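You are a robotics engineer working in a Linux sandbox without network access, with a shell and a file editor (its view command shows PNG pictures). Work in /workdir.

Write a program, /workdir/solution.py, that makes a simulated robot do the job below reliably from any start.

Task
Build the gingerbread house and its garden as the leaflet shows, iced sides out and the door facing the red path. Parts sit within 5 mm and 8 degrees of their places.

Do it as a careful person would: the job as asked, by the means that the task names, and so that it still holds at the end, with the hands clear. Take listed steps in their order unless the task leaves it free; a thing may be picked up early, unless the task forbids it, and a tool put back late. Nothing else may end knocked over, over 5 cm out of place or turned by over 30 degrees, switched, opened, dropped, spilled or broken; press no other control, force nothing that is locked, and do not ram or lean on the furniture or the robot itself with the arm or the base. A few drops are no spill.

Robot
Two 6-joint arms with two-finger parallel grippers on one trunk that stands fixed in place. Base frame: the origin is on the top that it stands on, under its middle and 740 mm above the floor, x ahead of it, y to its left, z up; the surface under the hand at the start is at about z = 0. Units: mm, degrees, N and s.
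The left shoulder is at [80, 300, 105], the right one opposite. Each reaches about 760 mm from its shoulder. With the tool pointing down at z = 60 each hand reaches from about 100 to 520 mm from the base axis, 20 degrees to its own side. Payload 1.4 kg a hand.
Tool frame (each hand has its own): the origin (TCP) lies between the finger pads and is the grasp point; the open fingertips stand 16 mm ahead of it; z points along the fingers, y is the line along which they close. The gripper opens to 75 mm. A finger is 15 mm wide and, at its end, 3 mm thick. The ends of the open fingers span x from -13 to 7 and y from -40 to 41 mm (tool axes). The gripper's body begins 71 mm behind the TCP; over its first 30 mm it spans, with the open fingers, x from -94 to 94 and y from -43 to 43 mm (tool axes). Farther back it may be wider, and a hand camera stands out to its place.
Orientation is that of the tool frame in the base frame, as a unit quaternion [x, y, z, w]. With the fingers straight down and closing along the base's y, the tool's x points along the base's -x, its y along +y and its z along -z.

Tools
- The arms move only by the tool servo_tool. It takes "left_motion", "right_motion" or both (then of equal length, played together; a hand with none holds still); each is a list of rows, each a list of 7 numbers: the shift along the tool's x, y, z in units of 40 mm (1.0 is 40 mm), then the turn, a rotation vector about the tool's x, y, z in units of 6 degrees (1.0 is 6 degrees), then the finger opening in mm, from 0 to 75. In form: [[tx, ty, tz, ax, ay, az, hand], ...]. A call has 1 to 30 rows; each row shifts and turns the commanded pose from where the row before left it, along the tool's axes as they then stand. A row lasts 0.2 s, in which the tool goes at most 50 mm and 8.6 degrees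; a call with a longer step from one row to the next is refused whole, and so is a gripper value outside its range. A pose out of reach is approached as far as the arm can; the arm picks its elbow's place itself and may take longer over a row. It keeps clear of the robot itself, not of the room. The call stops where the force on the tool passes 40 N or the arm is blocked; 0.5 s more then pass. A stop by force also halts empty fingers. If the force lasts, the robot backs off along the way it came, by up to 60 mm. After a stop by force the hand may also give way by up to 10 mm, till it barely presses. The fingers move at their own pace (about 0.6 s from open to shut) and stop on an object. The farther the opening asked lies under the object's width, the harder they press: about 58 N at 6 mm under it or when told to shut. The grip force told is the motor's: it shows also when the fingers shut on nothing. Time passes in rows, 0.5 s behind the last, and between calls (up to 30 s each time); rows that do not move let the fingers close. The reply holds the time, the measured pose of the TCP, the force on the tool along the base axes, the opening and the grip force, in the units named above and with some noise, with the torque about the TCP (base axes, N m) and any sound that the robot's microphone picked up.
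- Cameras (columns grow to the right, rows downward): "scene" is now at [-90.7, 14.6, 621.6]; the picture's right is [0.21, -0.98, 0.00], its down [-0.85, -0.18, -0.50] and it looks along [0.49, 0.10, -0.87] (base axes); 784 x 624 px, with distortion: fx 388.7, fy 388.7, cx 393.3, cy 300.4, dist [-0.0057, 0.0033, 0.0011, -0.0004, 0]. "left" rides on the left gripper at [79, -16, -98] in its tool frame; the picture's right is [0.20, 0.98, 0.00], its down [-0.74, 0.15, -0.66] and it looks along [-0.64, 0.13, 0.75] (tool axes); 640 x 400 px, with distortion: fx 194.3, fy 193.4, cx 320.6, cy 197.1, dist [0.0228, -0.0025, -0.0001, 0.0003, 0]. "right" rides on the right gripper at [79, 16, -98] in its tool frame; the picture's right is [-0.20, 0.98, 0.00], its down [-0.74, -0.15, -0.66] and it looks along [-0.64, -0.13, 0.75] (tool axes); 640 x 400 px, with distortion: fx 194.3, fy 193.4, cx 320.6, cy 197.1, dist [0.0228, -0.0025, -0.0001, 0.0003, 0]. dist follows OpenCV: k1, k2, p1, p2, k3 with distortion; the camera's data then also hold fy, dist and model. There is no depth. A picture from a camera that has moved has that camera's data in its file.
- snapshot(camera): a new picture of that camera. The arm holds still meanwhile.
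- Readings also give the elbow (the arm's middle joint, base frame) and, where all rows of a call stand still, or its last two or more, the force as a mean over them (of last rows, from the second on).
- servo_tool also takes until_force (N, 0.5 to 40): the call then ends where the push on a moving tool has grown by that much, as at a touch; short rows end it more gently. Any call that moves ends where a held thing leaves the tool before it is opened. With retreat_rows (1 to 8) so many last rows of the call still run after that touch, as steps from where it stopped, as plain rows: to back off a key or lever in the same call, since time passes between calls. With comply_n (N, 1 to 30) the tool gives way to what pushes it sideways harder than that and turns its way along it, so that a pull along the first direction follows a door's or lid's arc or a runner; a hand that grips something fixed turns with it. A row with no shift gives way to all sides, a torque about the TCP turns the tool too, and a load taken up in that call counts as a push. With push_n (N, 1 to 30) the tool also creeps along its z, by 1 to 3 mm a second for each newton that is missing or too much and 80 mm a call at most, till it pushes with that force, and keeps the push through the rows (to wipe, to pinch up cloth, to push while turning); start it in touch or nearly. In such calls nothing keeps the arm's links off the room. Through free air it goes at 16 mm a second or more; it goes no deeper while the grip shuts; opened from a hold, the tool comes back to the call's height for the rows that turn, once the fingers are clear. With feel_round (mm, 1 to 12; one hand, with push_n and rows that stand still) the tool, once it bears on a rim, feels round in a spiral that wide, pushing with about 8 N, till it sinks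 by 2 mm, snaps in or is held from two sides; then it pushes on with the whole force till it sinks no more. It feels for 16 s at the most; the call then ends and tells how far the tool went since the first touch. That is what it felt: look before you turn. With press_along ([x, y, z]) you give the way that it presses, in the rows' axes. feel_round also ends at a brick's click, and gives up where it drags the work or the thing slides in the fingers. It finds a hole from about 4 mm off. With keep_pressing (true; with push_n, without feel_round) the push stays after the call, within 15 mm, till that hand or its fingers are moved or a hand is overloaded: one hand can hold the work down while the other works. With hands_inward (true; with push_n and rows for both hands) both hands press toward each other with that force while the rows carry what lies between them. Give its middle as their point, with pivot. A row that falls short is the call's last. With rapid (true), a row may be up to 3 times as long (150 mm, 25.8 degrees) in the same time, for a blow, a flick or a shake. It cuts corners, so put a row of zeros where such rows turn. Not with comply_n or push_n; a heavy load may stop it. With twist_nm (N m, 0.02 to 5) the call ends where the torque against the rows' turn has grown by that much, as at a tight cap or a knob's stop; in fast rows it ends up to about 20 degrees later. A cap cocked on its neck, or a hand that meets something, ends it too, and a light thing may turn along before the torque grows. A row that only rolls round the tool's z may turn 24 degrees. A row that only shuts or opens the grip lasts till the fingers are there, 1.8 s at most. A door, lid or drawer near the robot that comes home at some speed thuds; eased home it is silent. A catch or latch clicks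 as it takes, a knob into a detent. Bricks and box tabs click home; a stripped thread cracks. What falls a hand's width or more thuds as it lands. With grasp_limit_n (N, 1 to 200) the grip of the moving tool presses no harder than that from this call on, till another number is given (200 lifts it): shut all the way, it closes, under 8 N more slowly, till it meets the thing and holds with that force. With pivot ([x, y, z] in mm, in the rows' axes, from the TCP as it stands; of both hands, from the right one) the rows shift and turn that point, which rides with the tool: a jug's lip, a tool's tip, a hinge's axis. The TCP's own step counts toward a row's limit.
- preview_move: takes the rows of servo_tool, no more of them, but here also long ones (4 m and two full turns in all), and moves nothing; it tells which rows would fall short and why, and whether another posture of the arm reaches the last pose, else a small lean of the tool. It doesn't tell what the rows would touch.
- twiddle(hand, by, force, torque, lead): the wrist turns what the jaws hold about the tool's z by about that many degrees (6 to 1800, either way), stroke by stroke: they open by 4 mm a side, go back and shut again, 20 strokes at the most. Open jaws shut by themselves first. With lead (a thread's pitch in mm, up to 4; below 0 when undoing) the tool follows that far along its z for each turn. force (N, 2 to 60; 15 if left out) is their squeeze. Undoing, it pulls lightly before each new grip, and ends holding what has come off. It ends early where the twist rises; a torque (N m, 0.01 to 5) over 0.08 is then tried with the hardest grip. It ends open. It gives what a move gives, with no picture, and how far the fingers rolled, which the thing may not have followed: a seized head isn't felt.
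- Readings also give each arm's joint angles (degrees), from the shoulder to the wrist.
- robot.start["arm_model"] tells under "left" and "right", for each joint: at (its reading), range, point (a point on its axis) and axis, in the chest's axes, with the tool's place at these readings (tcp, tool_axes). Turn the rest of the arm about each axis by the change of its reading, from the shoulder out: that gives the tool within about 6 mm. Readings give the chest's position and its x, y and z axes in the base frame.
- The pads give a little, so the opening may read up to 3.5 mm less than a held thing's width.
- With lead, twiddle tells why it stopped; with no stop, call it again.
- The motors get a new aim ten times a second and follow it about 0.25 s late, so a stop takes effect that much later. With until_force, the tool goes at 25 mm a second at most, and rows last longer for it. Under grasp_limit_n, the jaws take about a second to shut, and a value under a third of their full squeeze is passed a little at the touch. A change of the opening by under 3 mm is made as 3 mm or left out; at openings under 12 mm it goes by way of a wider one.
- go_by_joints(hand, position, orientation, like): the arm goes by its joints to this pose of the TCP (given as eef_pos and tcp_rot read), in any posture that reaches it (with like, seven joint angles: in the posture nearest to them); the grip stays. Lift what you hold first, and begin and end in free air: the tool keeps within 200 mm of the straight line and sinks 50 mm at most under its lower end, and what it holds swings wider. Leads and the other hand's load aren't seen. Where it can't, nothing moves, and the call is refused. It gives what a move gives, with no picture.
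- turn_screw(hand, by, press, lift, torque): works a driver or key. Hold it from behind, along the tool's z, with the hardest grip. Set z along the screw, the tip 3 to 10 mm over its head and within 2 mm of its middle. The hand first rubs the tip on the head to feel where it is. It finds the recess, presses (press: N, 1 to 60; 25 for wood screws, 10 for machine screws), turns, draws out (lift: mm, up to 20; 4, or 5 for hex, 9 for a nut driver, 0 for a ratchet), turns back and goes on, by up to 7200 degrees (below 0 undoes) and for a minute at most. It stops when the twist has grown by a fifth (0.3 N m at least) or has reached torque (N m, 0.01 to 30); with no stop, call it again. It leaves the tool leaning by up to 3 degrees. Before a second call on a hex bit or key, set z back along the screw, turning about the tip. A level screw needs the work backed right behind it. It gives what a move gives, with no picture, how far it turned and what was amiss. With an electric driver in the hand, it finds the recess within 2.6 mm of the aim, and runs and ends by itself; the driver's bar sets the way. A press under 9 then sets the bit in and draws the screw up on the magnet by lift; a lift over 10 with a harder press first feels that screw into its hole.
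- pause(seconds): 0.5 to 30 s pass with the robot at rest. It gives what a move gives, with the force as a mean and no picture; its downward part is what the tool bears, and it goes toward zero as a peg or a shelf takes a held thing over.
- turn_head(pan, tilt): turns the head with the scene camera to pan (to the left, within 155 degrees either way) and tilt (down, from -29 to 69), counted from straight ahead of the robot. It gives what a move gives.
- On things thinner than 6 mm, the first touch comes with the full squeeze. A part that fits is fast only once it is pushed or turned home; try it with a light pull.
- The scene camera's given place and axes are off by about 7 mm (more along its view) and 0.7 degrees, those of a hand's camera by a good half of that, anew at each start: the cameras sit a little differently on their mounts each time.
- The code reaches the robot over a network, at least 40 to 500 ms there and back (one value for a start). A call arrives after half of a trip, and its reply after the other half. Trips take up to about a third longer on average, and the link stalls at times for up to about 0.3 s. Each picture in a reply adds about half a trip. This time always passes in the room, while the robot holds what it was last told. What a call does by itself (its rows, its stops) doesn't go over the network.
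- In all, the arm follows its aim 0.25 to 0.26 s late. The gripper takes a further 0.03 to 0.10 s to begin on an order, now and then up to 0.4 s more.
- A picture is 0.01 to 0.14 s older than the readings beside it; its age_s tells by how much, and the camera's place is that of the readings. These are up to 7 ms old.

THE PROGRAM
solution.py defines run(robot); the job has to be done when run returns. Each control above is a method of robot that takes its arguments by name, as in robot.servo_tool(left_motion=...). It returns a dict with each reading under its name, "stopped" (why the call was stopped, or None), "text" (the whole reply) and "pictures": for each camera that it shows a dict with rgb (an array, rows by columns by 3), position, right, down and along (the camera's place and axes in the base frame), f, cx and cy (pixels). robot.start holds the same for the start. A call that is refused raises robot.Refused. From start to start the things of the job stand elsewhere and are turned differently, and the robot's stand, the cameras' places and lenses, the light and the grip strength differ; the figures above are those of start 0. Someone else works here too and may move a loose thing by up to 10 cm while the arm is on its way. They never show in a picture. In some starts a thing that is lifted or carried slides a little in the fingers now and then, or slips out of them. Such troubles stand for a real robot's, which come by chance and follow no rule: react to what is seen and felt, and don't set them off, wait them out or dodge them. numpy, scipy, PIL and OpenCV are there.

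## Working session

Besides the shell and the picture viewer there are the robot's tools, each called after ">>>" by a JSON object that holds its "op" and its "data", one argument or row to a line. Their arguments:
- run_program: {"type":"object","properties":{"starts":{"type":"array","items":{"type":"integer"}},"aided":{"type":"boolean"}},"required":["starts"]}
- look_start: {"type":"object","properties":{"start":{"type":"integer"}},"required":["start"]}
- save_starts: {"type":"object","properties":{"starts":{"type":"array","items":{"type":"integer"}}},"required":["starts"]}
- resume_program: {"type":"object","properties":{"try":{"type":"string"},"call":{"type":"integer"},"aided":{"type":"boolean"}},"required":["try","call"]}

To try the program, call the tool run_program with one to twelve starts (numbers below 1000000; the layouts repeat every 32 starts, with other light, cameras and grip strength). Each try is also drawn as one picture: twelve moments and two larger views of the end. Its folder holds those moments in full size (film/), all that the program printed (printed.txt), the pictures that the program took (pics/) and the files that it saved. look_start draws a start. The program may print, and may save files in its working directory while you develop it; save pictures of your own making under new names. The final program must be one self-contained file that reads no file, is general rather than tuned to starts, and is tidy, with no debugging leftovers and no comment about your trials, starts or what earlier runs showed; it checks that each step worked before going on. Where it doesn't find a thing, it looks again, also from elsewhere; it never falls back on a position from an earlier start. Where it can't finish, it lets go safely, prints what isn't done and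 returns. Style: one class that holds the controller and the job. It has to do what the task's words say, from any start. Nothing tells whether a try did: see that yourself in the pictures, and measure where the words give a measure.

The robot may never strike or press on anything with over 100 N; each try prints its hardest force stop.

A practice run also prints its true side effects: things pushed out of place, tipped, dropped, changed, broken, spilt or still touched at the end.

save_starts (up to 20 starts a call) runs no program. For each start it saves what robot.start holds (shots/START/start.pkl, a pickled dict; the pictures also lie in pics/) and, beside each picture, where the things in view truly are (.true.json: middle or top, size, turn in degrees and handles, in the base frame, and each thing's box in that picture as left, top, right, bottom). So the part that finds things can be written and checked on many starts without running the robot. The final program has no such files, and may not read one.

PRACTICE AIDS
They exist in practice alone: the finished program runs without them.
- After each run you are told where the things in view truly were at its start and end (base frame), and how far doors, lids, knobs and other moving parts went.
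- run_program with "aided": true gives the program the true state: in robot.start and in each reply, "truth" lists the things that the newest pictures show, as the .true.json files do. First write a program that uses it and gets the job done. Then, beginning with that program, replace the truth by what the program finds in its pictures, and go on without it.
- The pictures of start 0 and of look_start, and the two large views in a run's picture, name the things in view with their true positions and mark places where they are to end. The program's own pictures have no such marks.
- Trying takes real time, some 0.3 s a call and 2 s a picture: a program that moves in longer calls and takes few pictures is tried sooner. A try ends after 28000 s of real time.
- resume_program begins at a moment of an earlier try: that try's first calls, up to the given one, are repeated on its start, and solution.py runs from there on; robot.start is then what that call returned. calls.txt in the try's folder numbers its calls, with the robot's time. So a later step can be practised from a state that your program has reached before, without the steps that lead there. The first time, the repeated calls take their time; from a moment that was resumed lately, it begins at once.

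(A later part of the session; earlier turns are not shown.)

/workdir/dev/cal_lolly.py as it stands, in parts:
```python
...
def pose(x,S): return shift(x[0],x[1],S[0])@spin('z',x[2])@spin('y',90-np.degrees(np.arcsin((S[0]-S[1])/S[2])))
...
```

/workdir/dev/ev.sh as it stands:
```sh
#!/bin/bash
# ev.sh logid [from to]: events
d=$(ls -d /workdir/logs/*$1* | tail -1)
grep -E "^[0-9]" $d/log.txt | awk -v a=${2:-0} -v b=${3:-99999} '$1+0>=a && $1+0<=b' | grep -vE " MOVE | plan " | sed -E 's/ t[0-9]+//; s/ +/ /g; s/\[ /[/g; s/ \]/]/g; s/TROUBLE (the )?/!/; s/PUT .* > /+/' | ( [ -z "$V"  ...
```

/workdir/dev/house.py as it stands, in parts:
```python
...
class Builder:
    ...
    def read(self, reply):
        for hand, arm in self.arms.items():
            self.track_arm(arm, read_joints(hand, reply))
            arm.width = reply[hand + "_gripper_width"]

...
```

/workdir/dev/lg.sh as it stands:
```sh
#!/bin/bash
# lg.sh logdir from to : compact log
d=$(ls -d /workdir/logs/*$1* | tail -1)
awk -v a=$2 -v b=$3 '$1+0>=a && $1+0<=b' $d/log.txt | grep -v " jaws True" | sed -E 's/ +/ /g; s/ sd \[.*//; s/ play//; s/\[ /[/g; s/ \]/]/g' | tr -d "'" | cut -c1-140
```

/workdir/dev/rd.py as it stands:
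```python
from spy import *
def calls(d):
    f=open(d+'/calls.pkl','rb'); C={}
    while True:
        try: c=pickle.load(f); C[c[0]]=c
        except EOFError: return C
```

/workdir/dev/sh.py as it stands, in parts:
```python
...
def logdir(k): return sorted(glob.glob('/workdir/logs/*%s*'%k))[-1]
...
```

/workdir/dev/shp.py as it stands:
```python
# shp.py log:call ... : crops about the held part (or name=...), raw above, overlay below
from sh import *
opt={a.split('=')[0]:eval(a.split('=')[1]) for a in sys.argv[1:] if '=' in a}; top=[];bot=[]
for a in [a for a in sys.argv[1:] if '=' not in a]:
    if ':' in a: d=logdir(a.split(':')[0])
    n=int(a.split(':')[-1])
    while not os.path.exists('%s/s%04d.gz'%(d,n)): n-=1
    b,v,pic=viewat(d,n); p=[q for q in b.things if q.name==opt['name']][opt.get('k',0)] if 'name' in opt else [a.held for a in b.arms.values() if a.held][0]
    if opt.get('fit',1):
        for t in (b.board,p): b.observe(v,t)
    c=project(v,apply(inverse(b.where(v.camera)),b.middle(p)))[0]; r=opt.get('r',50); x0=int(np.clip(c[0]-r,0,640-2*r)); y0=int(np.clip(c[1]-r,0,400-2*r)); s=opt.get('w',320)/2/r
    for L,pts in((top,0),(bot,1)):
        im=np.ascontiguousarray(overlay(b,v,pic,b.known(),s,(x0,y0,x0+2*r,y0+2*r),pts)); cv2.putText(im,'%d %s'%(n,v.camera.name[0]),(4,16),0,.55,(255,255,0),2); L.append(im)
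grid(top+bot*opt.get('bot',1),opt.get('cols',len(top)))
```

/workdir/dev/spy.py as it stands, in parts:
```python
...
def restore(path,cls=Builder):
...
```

```bash
cd /workdir/dev; cat lolchk.py fin.py; for l in 9456 9508 9486 9527 9523 9448 9472 9500 9492 9468; do echo "== $l"; ./ev.sh $l | cut -c1-1500; done
```

```text
from sh import *
def tr(C,n,name): return [t for t in C[n][3].get('truth') or [] if t['name']==name]
def check(k):
    d=logdir(k); C=calls(d); L=open(d+'/log.txt').read().split('\n'); out=[]
    for l in L:
        if ' height ' not in l: continue
        n=int(l.split()[0]); m=max(i for i in range(n) if os.path.exists('%s/s%04d.gz'%(d,i)))
        b=restore('%s/s%04d.gz'%(d,m)); A=[a for a in b.arms.values() if a.held and 'lolli' in a.held.name]
        if not A or 'of 11' not in l or C[n][1]=='snapshot': continue
        a=A[0]; p=a.held; b.read(C[n][3]); T=tr(C,n,p.name); B=tr(C,n,'snow board')
        if not T or not B: out.append('%d ? %s'%(n,l.split()[2])); continue
        Bp=shift(*B[0]['centre'])@shift(0,0,9)@spin('z',B[0]['yaw']+90); hole=np.r_[LOLLIPOP_HOLES[p.name.split()[0]],0]
        true=apply(inverse(Bp),np.array(T[0]['centre']))[0]-hole+[.9,0,0]; E=inverse(b.where(b.board))@b.where(p)
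        est=apply(E,np.array([0,0,-21.5]))[0]-hole; tip=apply(E,np.array([0,0,-55.5]))[0]-hole
        out.append('%d %s%s true %s t%d y%d est %s tip %s tool %s'%(n,a.name[0],p.name[0],true,T[0]['tilt'],T[0]['yaw'],est,tip,b.where(a)[:3,2].round(1)))
    print('\n'.join(re.sub(' +',' ',o) for o in out))
import re
if __name__=='__main__':
    for k in sys.argv[1:]: print(k); check(k)
# fin.py logs: last true pose of every part against its seat (board frame)
from sh import *
NAMES={'wall':'side wall','roof':'roof panel','lower tree':'lower tree half','upper tree':'upper tree half','fence':'garden fence','man':'gingerbread man'}
def final(k,verbose=True):
    d=logdir(k); C=calls(d); b=restore(d+'/end.gz'); out=[]; yaw=to_twist(b.where(b.board))[5]/DEGREE
    for seat in b.seats:
        nm=NAMES.get(seat.form,seat.form); f=SHAPES[seat.form]; mid=apply(seat.pose,(f.low+f.high)/2)[0]; got=None
        for n in sorted(C,reverse=True):
            T=C[n][3].get('truth') or []; B=[t for t in T if t['name']=='snow board']
            if not B: continue
            Bp=shift(*B[0]['centre'])@shift(0,0,9)@spin('z',B[0]['yaw']+90)
            c=[(apply(inverse(Bp),np.array(t['centre'],float))[0]+[.9,0,0]-mid,t) for t in T if t['name']==nm]
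            c=[x for x in c if length(x[0])<30]
            if c: got=min(c,key=lambda x:length(x[0])); break
        out.append('%s%s %s t%d y%d'%(''.join(w[0] for w in seat.name.split()),'' if seat.part else '?',re.sub(r'\[ ','[',re.sub(' +',' ',str(got[0].round(0)).replace('.',''))),got[1].get('tilt',-1),(got[1]['yaw']-B[0]['yaw']+45)%90-45) if got else seat.name+' NONE')
    print(k,'; '.join(out))
import re
if __name__=='__main__':
    for k in sys.argv[1:]: final(k)
== 9456
; 93 +table; 94 gone roof [232.6 304.5 33.2]; 140 +back gable; 171 +left wall; 199 +right wall; 228 +back gable; 257 +front gable; 291 +tablex7; 669 !orange lollipop does not sit in its place; 718 +table; 791 +orange lollipopx2; 860 +table; 873 HEMMED left 13x3; 875 !left arm would meet the robot; 882 HEMMED left 13x2; 883 !no clear way for the left arm; 890 HEMMED left 14x2; 891 !no clear way for the left arm; 1075 !red lollipop does not go in; 1091 +table; 1176 !left arm stopped: stopped in row 3 (left hand): the force on the tool passed its limit at 42 N (the readings are from after the stop); the commanded pose is now the measured one; 1192 +table; 1343 !left arm cannot reach that farx2; 1369 +table; 1487 +red lollipopx2; 1616 !red lollipop does not sit in its place; 1658 +tablex2; 1776 !red lollipop does not sit in its place; 1807 +green gumdrop; 1836 +purple gumdrop; 1873 +yellow gumdrop; 1923 +left roof panel; 2001 END real 5998 cpu 498
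== 9508
; 92 +tablex2; 185 +front gable; 214 +left wall; 243 +right wall; 272 +back gable; 301 +front gable; 334 +table; 392 +orange lollipop; 414 !fingers missed the red lollipop; 446 +table; 492 +red lollipop; 520 +green gumdrop; 547 +purple gumdrop; 620 +yellow gumdrop; 812 !roof does not go in; 823 +table; 1021 !roof does not go in; 1037 +table; 1199 +left roof panel; 1383 !roof does not go in; 1400 +table; 1478 +right roof panel; 1502 +candy stick; 1530 +left lower tree half; 1558 +right lower tree half; 1584 +left upper tree half; 1610 +right upper tree half; 1660 +left fence; 1689 +right fence; 1733 +gingerbread man; 1733 CHECK; 1757 !back gable does not sit in its place; 1787 !back gable is not where it was seenx3; 1915 !cannot find the back gablex2; 2001 END real 5411 cpu 472
== 9486
; 91 +table; 132 +back gable; 158 +left wall; 185 +right wall; 213 +back gable; 242 +front gable; 278 +table; 334 !left arm cannot reach that far; 348 +table; 414 +orange lollipopx3; 524 +table; 579 +red lollipop; 684 !red lollipop does not sit in its place; 719 +table; 782 +red lollipop; 811 +green gumdrop; 839 +purple gumdrop; 876 +yellow gumdrop; 920 +left roof panel; 969 +right roof panel; 998 +candy stick; 1026 +left lower tree half; 1056 +right lower tree half; 1080 +right upper tree half; 1109 +left upper tree half; 1137 +right upper tree half; 1168 +left fence; 1198 +right fence; 1223 +gingerbread man; 1223 CHECK; 1244 END real 3359 cpu 300
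== 9527
; 115 gone roof [216.3 312.7 18.9]; 146 +table; 178 +front gable; 205 +left wall; 231 +right wall; 257 +back gable; 304 +front gable; 341 +table; 388 +orange lollipopx2; 451 +table; 495 +red lollipop; 521 +green gumdrop; 549 +purple gumdrop; 585 +yellow gumdrop; 634 +left roof panel; 841 !roof does not go in; 858 +table; 977 +right roof panel; 999 +candy stick; 1027 +left lower tree half; 1054 +right lower tree half; 1079 +left upper tree half; 1106 +right upper tree half; 1134 +left fence; 1160 +right fence; 1188 +gingerbread man; 1188 CHECK; 1206 END real 3251 cpu 277
== 9523
; 103 !roof does not go inx3; 155 +table; 182 +back gable; 206 +left wall; 235 +right wall; 264 +front gable; 289 +back gable; 336 +front gable; 369 +table; 386 !left arm stopped: a pose was out of reach; 439 +orange lollipopx2; 510 +table; 580 +red lollipop; 673 !red lollipop does not sit in its place; 704 +table; 781 +red lollipopx2; 846 +green gumdrop; 880 +purple gumdrop; 926 +yellow gumdrop; 1128 !roof does not go in; 1144 +table; 1349 !roof does not go in; 1350 gone roof [179.6 69.1 49.7]; 1364 +table; 1578 !roof does not go in; 1595 +table; 1798 !roof does not go in; 1803 !left arm stopped: a pose was out of reach; 1805 HEMMED left -7x3; 1807 !left arm would meet the robot; 1807 END real 5405 cpu 468
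== 9448
; 90 +front gable; 120 +left wall; 147 +right wall; 177 +front gable; 209 +back gable; 239 +front gable; 271 +table; 321 +orange lollipop; 512 !red lollipop does not go in; 526 +table; 727 !red lollipop does not go in; 738 +table; 804 +red lollipop; 833 +green gumdrop; 860 +purple gumdrop; 897 +yellow gumdrop; 945 +left roof panel; 995 +right roof panel; 1022 +candy stick; 1049 +left lower tree half; 1076 +right lower tree half; 1103 +left upper tree half; 1129 +right upper tree half; 1156 +left fence; 1185 +right fence; 1214 +gingerbread man; 1214 CHECK; 1239 END real 3498 cpu 277
== 9472
; 88 +table; 160 +front gable; 190 +left wall; 217 +right wall; 249 +front gable; 281 +back gable; 311 +front gable; 377 +orange lollipopx2; 460 +red lollipop; 546 !right arm cannot reach that farx2; 567 +table; 568 gone red lollipop [96.4 -130.7 33.]; 768 !red lollipop does not go in; 784 +table; 900 !left arm cannot reach that far; 916 +tablex2; 1097 +red lollipopx2; 1183 +green gumdrop; 1212 +purple gumdrop; 1246 +table; 1288 +yellow gumdrop; 1329 +left roof panel; 1513 !roof does not go in; 1528 +table; 1617 !right arm cannot reach that far; 1634 +table; 1684 +right roof panel; 1711 +candy stick; 1739 +left lower tree half; 1765 +right lower tree half; 1792 +left upper tree half; 1815 +right upper tree half; 1842 +left fence; 1870 +right fence; 1916 +gingerbread man; 1916 CHECK; 1930 END real 5795 cpu 441
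== 9500
; 92 !left arm stopped: stopped in row 10 (left hand): the force on the tool passed its limit at 40 N (the readings are from after the stop); the commanded pose is now the measured one; 119 +table; 160 +back gable; 184 +left wall; 211 +right wall; 239 +back gable; 268 +front gable; 305 +table; 399 !orange lollipop does not sit in its place; 445 !left arm cannot reach that far; 461 +table; 528 +orange lollipop; 547 !left arm stopped: a pose was out of reach; 553 !no way to take the red lollipop to its placex2; 558 gone yellow gumdrop [495. -84. 37.1]; 567 !no way to take the red lollipop to its place; 568 gone yellow gumdrop [499.1 -84.7 33.3]; 577 !no way to take the red lollipop to its place; 584 HEMMED left -12x3; 586 !left arm would meet the robot; 590 !no way to take the red lollipop to its placex2; 594 END real 2088 cpu 325
== 9492
; 94 +table; 144 +back gable; 173 +left wall; 201 +right wall; 227 +back gable; 255 +front gable; 289 +table; 438 !left arm cannot reach that far; 450 +table; 451 gone red lollipop [319.2 -284.1 13.5]; 523 +orange lollipop; 570 !orange lollipop does not sit in its place; 577 gone orange lollipop [409.8 281. 42.2]; 638 !left arm cannot reach that far; 651 +table; 771 +orange lollipop; 808 +table; 959 !red lollipop does not sit in its place; 999 +table; 1147 !left arm stopped: stopped in row 8 (left hand): the force on the tool passed its limit at 45 N (the readings are from after the stop); the commanded pose is now the measured one; 1164 +table; 1232 +red lollipop; 1246 !left arm cannot reach that farx2; 1280 +table; 1401 !red lollipop does not sit in its place; 1444 +table; 1520 !red lollipop does not sit in its place; 1567 +red lollipopx2; 1775 !green gumdrop does not sit in its place; 1811 +green gumdrop; 1839 +purple gumdrop;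 1878 +yellow gumdrop; 2001 END real 5165 cpu 562
== 9468
; 89 +table; 176 +front gable; 204 +left wall; 228 +right wall; 253 +back gable; 281 +front gable; 319 +table; 431 +orange lollipop; 447 !right arm cannot reach that farx2; 473 +table; 496 HEMMED left 19; 497 HEMMED left 18; 679 !red lollipop does not go in; 696 +table; 826 !left arm stopped: stopped in row 2 (left hand): the force on the tool passed its limit at 54 N (the readings are from after the stop); the commanded pose is now the measured one; 843 +table; 869 HEMMED left 21; 870 HEMMED left 20; 943 !red lollipop does not sit in its place; 978 +table; 1092 !left arm stopped: stopped in row 4 (left hand): the force on the tool passed its limit at 49 N (the readings are from after the stop); the commanded pose is now the measured one; 1107 +table; 1228 !left arm cannot reach that far; 1245 +table; 1252 !red lollipop is not where it was seen; 1380 !left arm cannot reach that far; 1396 +table; 1441 !left arm cannot reach that far; 1454 +table; 1514 +red lollipop; 1530 !green gumdrop does not sit in its place; 1530 END real 4208 cpu 390
```

```bash
cd /workdir/dev; export OMP_NUM_THREADS=1; python - <<'E'
from sh import *
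import re
# per lollipop insertion: in-hand direction, number of attempts
for k in '9456 9508 9486 9527 9523 9448 9472 9500 9492 9468'.split():
    d=logdir(k); L=open(d+'/log.txt').read().split('\n'); cur=None; out=[]
    for l in L:
        w=l.split()
        if len(w)>2 and w[2]=='MOVE':
            if cur and cur['n']: out.append(cur)
            cur=dict(name=w[3],n=0,call=0,ok='-') if 'lolli' in l else None
        if cur and len(w)>3 and w[1]=='play' and w[2]=='press_home':
            cur['n']+=1; cur['call']=cur['call'] or int(w[0])
        if cur and len(w)>3 and w[1]=='release' and 'lollipop' in l and ' table ' not in l: cur['ok']='rel'
        if cur and 'does not sit' in l: cur['ok']='BAD'
    s=''
    for c in out:
        m=max(i for i in range(c['call']) if os.path.exists('%s/s%04d.gz'%(d,i))); b=restore('%s/s%04d.gz'%(d,m)); a=[a for a in b.arms.values() if a.held][0]
        v=-a.held.pose[:3,2]; s+='%d %s%s a%d s%d n%d %s; '%(c['call'],a.name[0],c['name'][0],np.degrees(np.arctan2(v[0],v[2])),np.degrees(np.arcsin(v[1])),c['n'],c['ok'])
    print(k,s)
E
```

```text
9456 564 lo a61 s1 n6 BAD; 754 lo a65 s19 n3 rel; 813 lo a29 s0 n1 rel; 924 lr a-50 s-7 n10 -; 1127 lr a64 s0 n4 -; 1230 lr a39 s2 n7 -; 1404 lr a40 s27 n6 rel; 1513 lr a9 s0 n1 rel; 1556 lr a24 s0 n3 BAD; 1729 lr a47 s0 n2 BAD; 
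9508 375 lo a48 s2 n1 rel; 481 rr a48 s0 n1 rel; 
9486 316 lo a55 s43 n1 -; 384 lo a52 s40 n2 rel; 440 lo a21 s0 n1 rel; 477 lo a19 s1 n1 rel; 562 lr a59 s20 n1 rel; 601 lr a20 s5 n4 BAD; 755 lr a61 s0 n2 rel; 
9527 377 ro a48 s0 n1 rel; 410 ro a19 s2 n1 rel; 484 rr a50 s0 n1 rel; 
9523 422 lo a62 s18 n1 rel; 465 lo a21 s0 n1 rel; 549 lr a60 s21 n2 rel; 602 lr a17 s-3 n4 BAD; 740 lr a64 s0 n3 rel; 806 lr a19 s0 n1 rel; 
9448 310 lo a58 s0 n1 rel; 359 rr a-41 s-36 n10 -; 561 rr a-51 s8 n10 -; 776 rr a55 s2 n2 rel; 
9472 349 ro a57 s-20 n2 rel; 403 ro a19 s-1 n1 rel; 449 rr a60 s39 n1 rel; 486 rr a14 s-5 n4 -; 606 lr a28 s5 n10 -; 826 lr a28 s4 n5 -; 985 lr a65 s0 n7 rel; 1123 lr a30 s4 n2 rel; 
9500 345 lo a60 s0 n3 BAD; 497 lo a54 s-1 n2 rel; 
9492 328 lo a66 s0 n7 -; 496 lo a-51 s-22 n2 rel; 550 lo a-5 s11 n1 BAD; 608 lo a66 s40 n2 -; 687 lo a56 s0 n5 rel; 848 lr a63 s-1 n7 BAD; 1037 lr a64 s0 n7 -; 1201 lr a58 s0 n2 rel; 1317 lr a61 s40 n5 BAD; 1480 lr a64 s0 n2 BAD; 1556 lr a49 s41 n1 rel; 1593 lr a25 s3 n10 rel; 
9468 357 lo a53 s-1 n5 rel; 514 lr a49 s0 n10 -; 738 lr a51 s0 n6 -; 887 lr a51 s-1 n3 BAD; 1013 lr a52 s0 n6 -; 1142 lr a51 s0 n5 -; 1289 lr a48 s-21 n6 -; 1433 lr a42 s-20 n1 -; 1486 lr a50 s0 n2 rel; 
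```

```bash
cd /workdir/dev; export OMP_NUM_THREADS=1; ./lg.sh 9468 497 545; python lolchk.py 9468 | head -40
```

```text
497 t964 HEMMED left 18
 500 settle travel left 54 at [375.3 276.3 98.7] lag [0.1 -0.7 1.6] F [-1.7 -0.5 0.1] w 21.2 
 501 see left board True [n181 q0.87 e84 b-0,-0, n184 q0.86 e84 b-0,-0] d [-0.2 -0.5 -0.3 0. 0. -0.1]
 501 see left red lollipop True [n100 q0.69 e29 b1,-1,1, n100 q0.73 e27 b-3,-0,-0] d [-0.3 0.3 0.1 0.3 0.3 -0.6]
 502 settle glide left 11 at [375.9 275.7 82.5] lag [-0.7 -1.3 0.7] F [-2.1 -0.7 -1.7] w 21.2 
 504 travel reaches right 30 at [263.5 123.2 181.1] lag [-0.2 -4.6 2.1] F [1.1 -1.3 0.3] w 32.0 
 505 see left board True [n192 q0.83 e82 b-0,-0, n191 q0.83 e82 b-0,0] d [0. 0.2 -0.1 0. 0. 0.1]
 505 see left red lollipop True [n99 q0.68 e27 b1,-1,1, n98 q0.69 e27 b1,-1,1] d [0.1 -0.1 0. 0.2 0.2 -0.7]
 506 see right board True [n280 q0.83 e120 b-0,0, n278 q0.84 e122 b-0,0] d [1.2 0. 1.2 0.2 -0. -0.3]
 506 see right red lollipop True [n48 q0.68 e12 b-0,-2,0, n50 q0.53 e6 b-1,-1,0] d [-0.7 0.5 0.2 -0.8 -1.1 0.6]
 507 settle glide left 9 at [378.3 276.8 82.6] lag [0.9 0.2 0.7] F [1.2 0.5 -1.2] w 21.2 
 508 see left board True [n186 q0.83 e80 b-0,-0, n187 q0.82 e79 b-0,0] d [-0. -0.2 0. 0. -0. -0.1]
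 508 see left red lollipop True [n100 q0.68 e28 b1,-1,1, n99 q0.72 e31 b1,-0,1] d [0.1 -0.1 0. 0.1 0.1 -1.1]
 509 see right board True [n280 q0.83 e120 b-0,0, n282 q0.83 e122 b-0,0] d [0.1 -0.1 0. 0. 0. -0.1]
 509 see right red lollipop True [n48 q0.68 e13 b-0,-2,-0, n50 q0.59 e8 b-2,-1,0] d [-0.3 0.2 -0.1 -0.2 -0.2 -0.2]
 510 settle glide left 9 at [378.6 276.7 83.2] lag [1.2 0.4 1.3] F [0. -0.2 -1.] w 21.2 
 511 see left board True [n178 q0.83 e76 b-0,0, n179 q0.83 e76 b-0,0] d [-0. 0.2 0.1 -0. 0. 0.1]
 511 see left red lollipop True [n100 q0.65 e24 b1,-1,1, n99 q0.63 e19 b-1,-0,1] d [0. -0. 0. 0. 0. -0.2]
 512 see right board True [n282 q0.84 e124 b-0,0, n282 q0.84 e124 b-0,0] d [0.3 -0. 0.2 0. 0. -0.1]
 512 see right red lollipop True [n48 q0.66 e12 b-0,-1,0, n50 q0.54 e6 b-1,-1,0] d [-0.2 0.2 0.1 -0.1 -0.1 -0.2]
 513 settle glide left 9 at [377.8 277. 82.6] lag [0.5 0.8 0.7] F [1.6 0.8 0.] w 21.2 
 513 height [16.7] of 11 [1.6 1.5 16.7 0.2 -0.1 0.1]
 514 press_home insert left 5 at [378. 276.6 77.5] lag [1.4 0.4 6.8] F [-2.9 -0.2 1.3] w 21.2 
 515 settle glide left 10 at [379.6 274.4 77.5] lag [3.4 -1.5 7.3] F [-0.1 0.9 1.3] w 21.2 
 516 see left board True [n164 q0.83 e71 b-0,-0, n165 q0.88 e78 b-0,-0] d [-0.3 -0.3 -0.5 0.1 0.1 -0.1]
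 516 see left red lollipop True [n97 q0.54 e12 b-2,-0,-0, n94 q0.66 e21 b-3,-0,-1] d [-0.6 1.3 0.3 -2.3 -4.3 8.5]
 517 see right board True [n285 q0.84 e125 b-0,0, n285 q0.84 e126 b-0,0] d [0.2 -0. 0.2 0. 0. -0.1]
 517 see right red lollipop True [n45 q0.56 e6 b-1,-1,-0, n45 q0.52 e5 b-1,-1,0] d [0.5 -0.7 -0.5 0. 0. -1.3]
 517 height [11.8] of 11 [5. 0.7 11.6 -2.6 -5.6 7.1]
 518 settle glide left 13 at [375.5 275. 82.3] lag [-0.8 -0.3 0.4] F [0.9 1.5 0.7] w 21.2 
 519 see left board True [n218 q0.77 e80 b-0,-0, n218 q0.77 e80 b-0,-0] d [0.4 -0.4 -0.1 0. -0. -0.1]
 519 see left red lollipop True [n92 q0.75 e29 b-3,-0,-1, n98 q0.73 e30 b-2,-1,-0] d [0. 0.1 0.2 -0.6 -0.5 1.3]
 520 see right board True [n271 q0.84 e120 b-0,0, n269 q0.84 e119 b-0,0] d [-0. 0.2 0.2 0. 0. 0.]
 520 see right red lollipop True [n49 q0.60 e8 b-1,-1,-0, n49 q0.61 e9 b-2,-1,0] d [0. -0.4 -0.7 0.5 0.6 -0.9]
 521 settle glide left 9 at [378.3 275.5 82.] lag [0.2 -0.4 -0.1] F [-0.3 1. 0.] w 21.2 
 522 see left board True [n218 q0.75 e77 b-0,-0, n219 q0.75 e77 b-0,-0] d [-0.1 -0.2 -0.1 -0. 0.1 0.]
 522 see left red lollipop True [n93 q0.72 e28 b-3,-0,-1, n100 q0.72 e29 b-2,-1,-0] d [0. 0. 0.1 -0.1 -0.1 0.1]
 523 see right board True [n280 q0.83 e122 b-0,0, n281 q0.83 e122 b-0,0] d [0.2 0. 0.3 0. -0. -0.1]
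 523 see right red lollipop False [n50 q0.51 e4 b-2,-1,-0, n49 q0.53 e6 b-1,-1,0] d [0. 0. 0. -0. -0. 0.]
 524 settle glide left 9 at [377.9 276.1 81.8] lag [-0.1 0.1 -0.1] F [-0.7 0.1 0.] w 21.2 
 525 see left board True [n219 q0.75 e77 b-0,0, n219 q0.75 e78 b-0,-0] d [-0.1 0.2 -0.2 0. 0. -0.]
 525 see left red lollipop True [n94 q0.70 e26 b-3,-0,-1, n97 q0.72 e28 b-3,-1,-0] d [-0. 0. 0. -0. -0.1 -1.7]
 526 see right board True [n278 q0.84 e123 b-0,0, n278 q0.84 e123 b-0,0] d [0.2 0.1 0.2 0. 0. -0.]
 526 see right red lollipop True [n51 q0.56 e6 b-2,-1,-0, n53 q0.63 e11 b-1,-0,0] d [-0.1 -0.2 -0.7 -0.1 0. 0.]
 527 settle glide left 9 at [378.4 275.9 82.2] lag [0.5 -0.1 0.2] F [2. 0.5 -0.5] w 21.2 
 528 see left board True [n215 q0.77 e78 b-0,0, n215 q0.77 e79 b-0,0] d [-0.3 -0.2 -0. -0. 0.1 -0.]
 528 see left red lollipop True [n95 q0.70 e26 b-3,-0,-0, n93 q0.68 e24 b1,-1,1] d [-0. 0. 0. -0. -0.1 -1.5]
 529 see right board True [n283 q0.84 e125 b-0,0, n283 q0.84 e124 b-0,0] d [0.2 0.1 0.2 0. -0. -0.]
 529 see right red lollipop False [n49 q0.52 e4 b-2,0,-0, n51 q0.58 e8 b-2,-1,0] d [0. 0. -0. 0. -0. -0.]
 530 settle glide left 9 at [377. 275.8 81.8] lag [-0.8 -0.1 -0.2] F [-1.5 0.2 -0.8] w 21.2 
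 530 height [15.8] of 11 [0.5 0.3 15.8 0. 0. -0.1]
 531 press_home insert left 5 at [377.4 275.8 77.5] lag [0.9 0.2 6.4] F [-4.5 -1.5 2.3] w 21.2 
 532 settle glide left 10 at [378.9 273.4 76.8] lag [2.4 -2.2 6.6] F [-0.7 0. 1.9] w 21.2 
 533 see left board True [n210 q0.77 e78 b-0,-0, n208 q0.78 e78 b-0,-0] d [-0.2 0.5 -0.8 0.1 0.1 0.]
 533 see left red lollipop True [n93 q0.70 e26 b-2,-0,-0, n102 q0.73 e32 b-2,-0,-0] d [0. -0. 0.2 -0.9 -0.3 -1.1]
 534 see right board True [n279 q0.85 e126 b-0,0, n283 q0.85 e127 b-0,0] d [0.2 -0. 0.1 0. 0. -0.1]
 534 see right red lollipop True [n46 q0.55 e6 b-1,-1,-0, n46 q0.59 e8 b-1,-1,0] d [-0.4 0.1 -0.4 0.2 0.3 -0.5]
 534 height [11.1] of 11 [3.8 -1.4 11. -1.3 -1.2 -1.9]
 535 settle glide left 11 at [375.4 275.8 80.9] lag [-0.9 0.4 -0.9] F [-1.7 -0.7 -1.] w 21.2 
 536 see left board True [n209 q0.79 e81 b-0,0, n209 q0.79 e80 b-0,0] d [0.1 -0.1 0.2 -0.1 0. 0.]
 536 see left red lollipop True [n93 q0.72 e28 b-3,-0,-0, n96 q0.73 e29 b-2,-0,-0] d [-0.1 0.1 0. -0.9 -1.4 -1.1]
 537 see right board True [n281 q0.85 e126 b-0,0, n280 q0.85 e125 b-0,0] d [0.2 0. 0.2 0. -0. -0.1]
 537 see right red lollipop True [n48 q0.39 e-2 b1,-1,-0, n46 q0.56 e6 b-1,-0,0] d [-0.2 0.4 -1.5 7.2 5.3 5.]
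 538 settle glide left 13 at [378.7 275.5 82.3] lag [0.5 -0.5 -0.1] F [1.8 0.6 0.1] w 21.2 
 539 see left board True [n202 q0.77 e75 b-0,-0, n203 q0.78 e76 b-0,0] d [-0.2 -0.4 0.1 -0. 0. -0.]
 539 see left red lollipop True [n98 q0.67 e24 b-2,-0,-0, n100 q0.68 e26 b-2,-1,-0] d [0.2 -0.7 1.5 -1.9 0.7 -4.3]
 540 see right board True [n284 q0.84 e125 b-0,0, n284 q0.84 e124 b-0,0] d [0.3 -0. 0.2 0. -0. -0.1]
 540 see right red lollipop True [n51 q0.54 e6 b-2,-1,-0, n56 q0.59 e10 b-2,-1,0] d [-0.2 -0.1 -0.3 -0.1 -0.2 -0.6]
 541 settle glide left 12 at [377.9 276.4 81.] lag [0.3 0.2 -0.3] F [0.3 0.2 0.7] w 21.2 
 542 see left board True [n183 q0.83 e79 b-0,0, n184 q0.84 e80 b-0,0] d [-0.5 -0.6 0. -0. 0.1 -0.1]
 542 see left red lollipop True [n97 q0.63 e20 b-3,0,-0, n94 q0.67 e24 b1,-1,1] d [0. 0. 0. -0. -0. 2.7]
 543 see right board True [n281 q0.84 e124 b-0,0, n282 q0.84 e123 b-0,0] d [0.1 0. 0.1 0. 0. -0.]
 543 see right red lollipop True [n47 q0.56 e7 b-2,-0,-0, n48 q0.61 e9 b-1,-1,-0] d [-0.1 -0.1 -0.3 -0.1 -0.1 -0.]
 544 settle glide left 10 at [377.2 275.6 81.8] lag [-0.6 -0.7 0.4] F [0. -1.5 -0.4] w 21.2 
 545 see left board True [n199 q0.80 e80 b0,-0, n199 q0.81 e81 b0,-0] d [0.5 1.1 -0.3 0.1 0. 0.2]
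 545 see left red lollipop True [n99 q0.64 e22 b-3,0,-0, n96 q0.68 e24 b-2,-1,-0] d [-0. 0. -0. -0. 0. -0.6]
9468
373 lo true [ 3.2 -0.5 39. ] t5 y66 est [ 0.7 0.2 39.2] tip [0.6 0.2 5.2] tool [ 0.7 -0.5 -0.5]
400 lo true [ 5.4 -1. 39. ] t6 y72 est [ 3.6 0.1 40.1] tip [3.7 0.1 6.1] tool [ 0.7 -0.5 -0.4]
419 ? [17.]
513 lr true [ 3.5 0.1 39. ] t0 y13 est [ 1.8 1.4 39.7] tip [1.8 1.5 5.7] tool [ 0.5 -0.6 -0.7]
530 lr true [-0.6 0.2 38. ] t7 y9 est [ 0.5 0.3 38.8] tip [0.5 0.3 4.8] tool [ 0.4 -0.6 -0.7]
547 lr true [ 0.3 0.4 38. ] t6 y11 est [ 1.9 0.7 39.6] tip [1.9 0.7 5.6] tool [ 0.4 -0.6 -0.6]
564 lr true [ 0.8 -1.5 39. ] t11 y-1 est [ 9. -9.5 42.3] tip [ 17.2 -22.4 11.9] tool [ 0.2 -0.7 -0.6]
583 lr true [ 0.6 -0.5 38. ] t6 y-11 est [ 1.7 -0.3 39.4] tip [ 5. -1.6 5.6] tool [ 0.2 -0.8 -0.6]
600 lr true [ 3.7 -0.8 39. ] t2 y-2 est [ 3. 2.7 40. ] tip [3.2 2.6 6. ] tool [ 0.3 -0.8 -0.4]
617 lr true [-1.2 -6.1 37. ] t1 y0 est [-1.7 -1.4 38.5] tip [-1.8 -1.6 4.5] tool [ 0.4 -0.8 -0.4]
634 lr true [ 1. -2.5 38. ] t0 y-10 est [ 0.1 1. 38.5] tip [0.1 1.1 4.5] tool [ 0.2 -0.9 -0.4]
653 lr true [-0.9 -2.9 37. ] t1 y-4 est [ 1. -0.7 39. ] tip [ 1. -0.9 5. ] tool [ 0.3 -0.9 -0.4]
737 lr true [ 0.3 0.4 38. ] t7 y34 est [ 0.7 0.4 38.5] tip [0.7 0.3 4.5] tool [ 0.7 -0.4 -0.6]
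770 lr true [-3. -7.5 40. ] t27 y33 est [ 1.8 0.7 39.6] tip [1.8 0.6 5.6] tool [ 0.6 -0.6 -0.5]
787 lr true [-4.8 0.3 39. ] t17 y49 est [ 3.4 0.3 38.8] tip [3.3 0.3 4.8] tool [ 0.7 -0.3 -0.6]
822 lr true [ 1.1 1.6 38. ] t1 y53 est [-0.3 2.1 38.2] tip [-0.7 1.7 4.2] tool [ 0.9 -0.3 -0.3]
886 lr true [ 4.9 -1.6 39. ] t3 y12 est [ 1.8 1. 39.3] tip [1.8 1. 5.3] tool [ 0.5 -0.6 -0.6]
903 lr true [-4.5 3.4 39. ] t25 y14 est [ 1.5 0.1 38.6] tip [1.4 0.1 4.6] tool [ 0.2 -0.4 -0.9]
1012 lr true [-1.1 2.2 38. ] t7 y-11 est [ 0.6 0.9 38.6] tip [0.3 0.9 4.6] tool [ 0.7 -0.4 -0.6]
1029 lr true [-0.9 1.2 37. ] t6 y-12 est [ 1.2 0.5 38.4] tip [1. 0.6 4.4] tool [ 0.7 -0.5 -0.5]
1046 lr true [-0.6 0.2 39. ] t8 y2 est [ 2. 0.5 39.4] tip [1.9 0.4 5.4] tool [ 0.8 -0.3 -0.5]
1088 lr true [-1.1 2.2 36. ] t8 y9 est [ 0.8 2.5 36.9] tip [0.2 2.2 2.9] tool [ 0.9 -0.2 -0.3]
1141 lr true [ 3.7 -0.8 38. ] t2 y-32 est [ 1.9 1.2 39.2] tip [1.8 1.3 5.2] tool [ 0.4 -0.6 -0.6]
1158 lr true [ 2.7 -1.1 38. ] t1 y-35 est [ 1. 1. 39.2] tip [1. 1.1 5.2] tool [ 0.4 -0.7 -0.6]
1191 lr true [ 1.6 3.8 40. ] t16 y-37 est [ 6.1 1.4 40.3] tip [8.6 5.5 6.6] tool [ 0.3 -0.5 -0.8]
1210 lr true [-0.6 0.2 37. ] t3 y-37 est [-0.7 0.9 38.1] tip [-0.7 0.9 4.1] tool [ 0.4 -0.7 -0.6]
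1288 lr true [ 0. -2.7 37. ] t1 y71 est [-0.4 -0.3 38.2] tip [-0.6 -0.4 4.2] tool [ 0.3 -0.7 -0.6]
1305 lr true [ 3. -2. 37.] t1 y69 est [ 1.5 1. 38.9] tip [1.7 1. 4.9] tool [ 0.3 -0.8 -0.6]
1322 lr true [ 3.9 -1.8 43. ] t10 y73 est [ 4.4 -5.6 44.4] tip [ 8.5 -8.1 10.7] tool [ 0.4 -0.7 -0.7]
1339 lr true [ 5.9 -1.4 38. ] t4 y67 est [ 6.1 -6.1 40.3] tip [ 10. -13. 7.2] tool [ 0.3 -0.8 -0.6]
1358 lr true [ 0.1 1.4 37. ] t4 y71 est [ 0.3 1.1 39.5] tip [0.4 1.1 5.5] tool [ 0.3 -0.7 -0.6]
1432 lr true [-0.1 2.4 38. ] t6 y73 est [ 1.4 0.4 38.9] tip [1.3 0.3 4.9] tool [ 0.3 -0.7 -0.7]
1502 lr true [ 3. -2. 38.] t2 y94 est [ 1.9 -0. 39.4] tip [ 2.2 -0.3 5.4] tool [ 0.3 -0.7 -0.7]
```

```bash
cd /workdir/dev; export OMP_NUM_THREADS=1; python shp.py 9468:511 512 615 616 r=60 w=400
```

```text
(no output)
```

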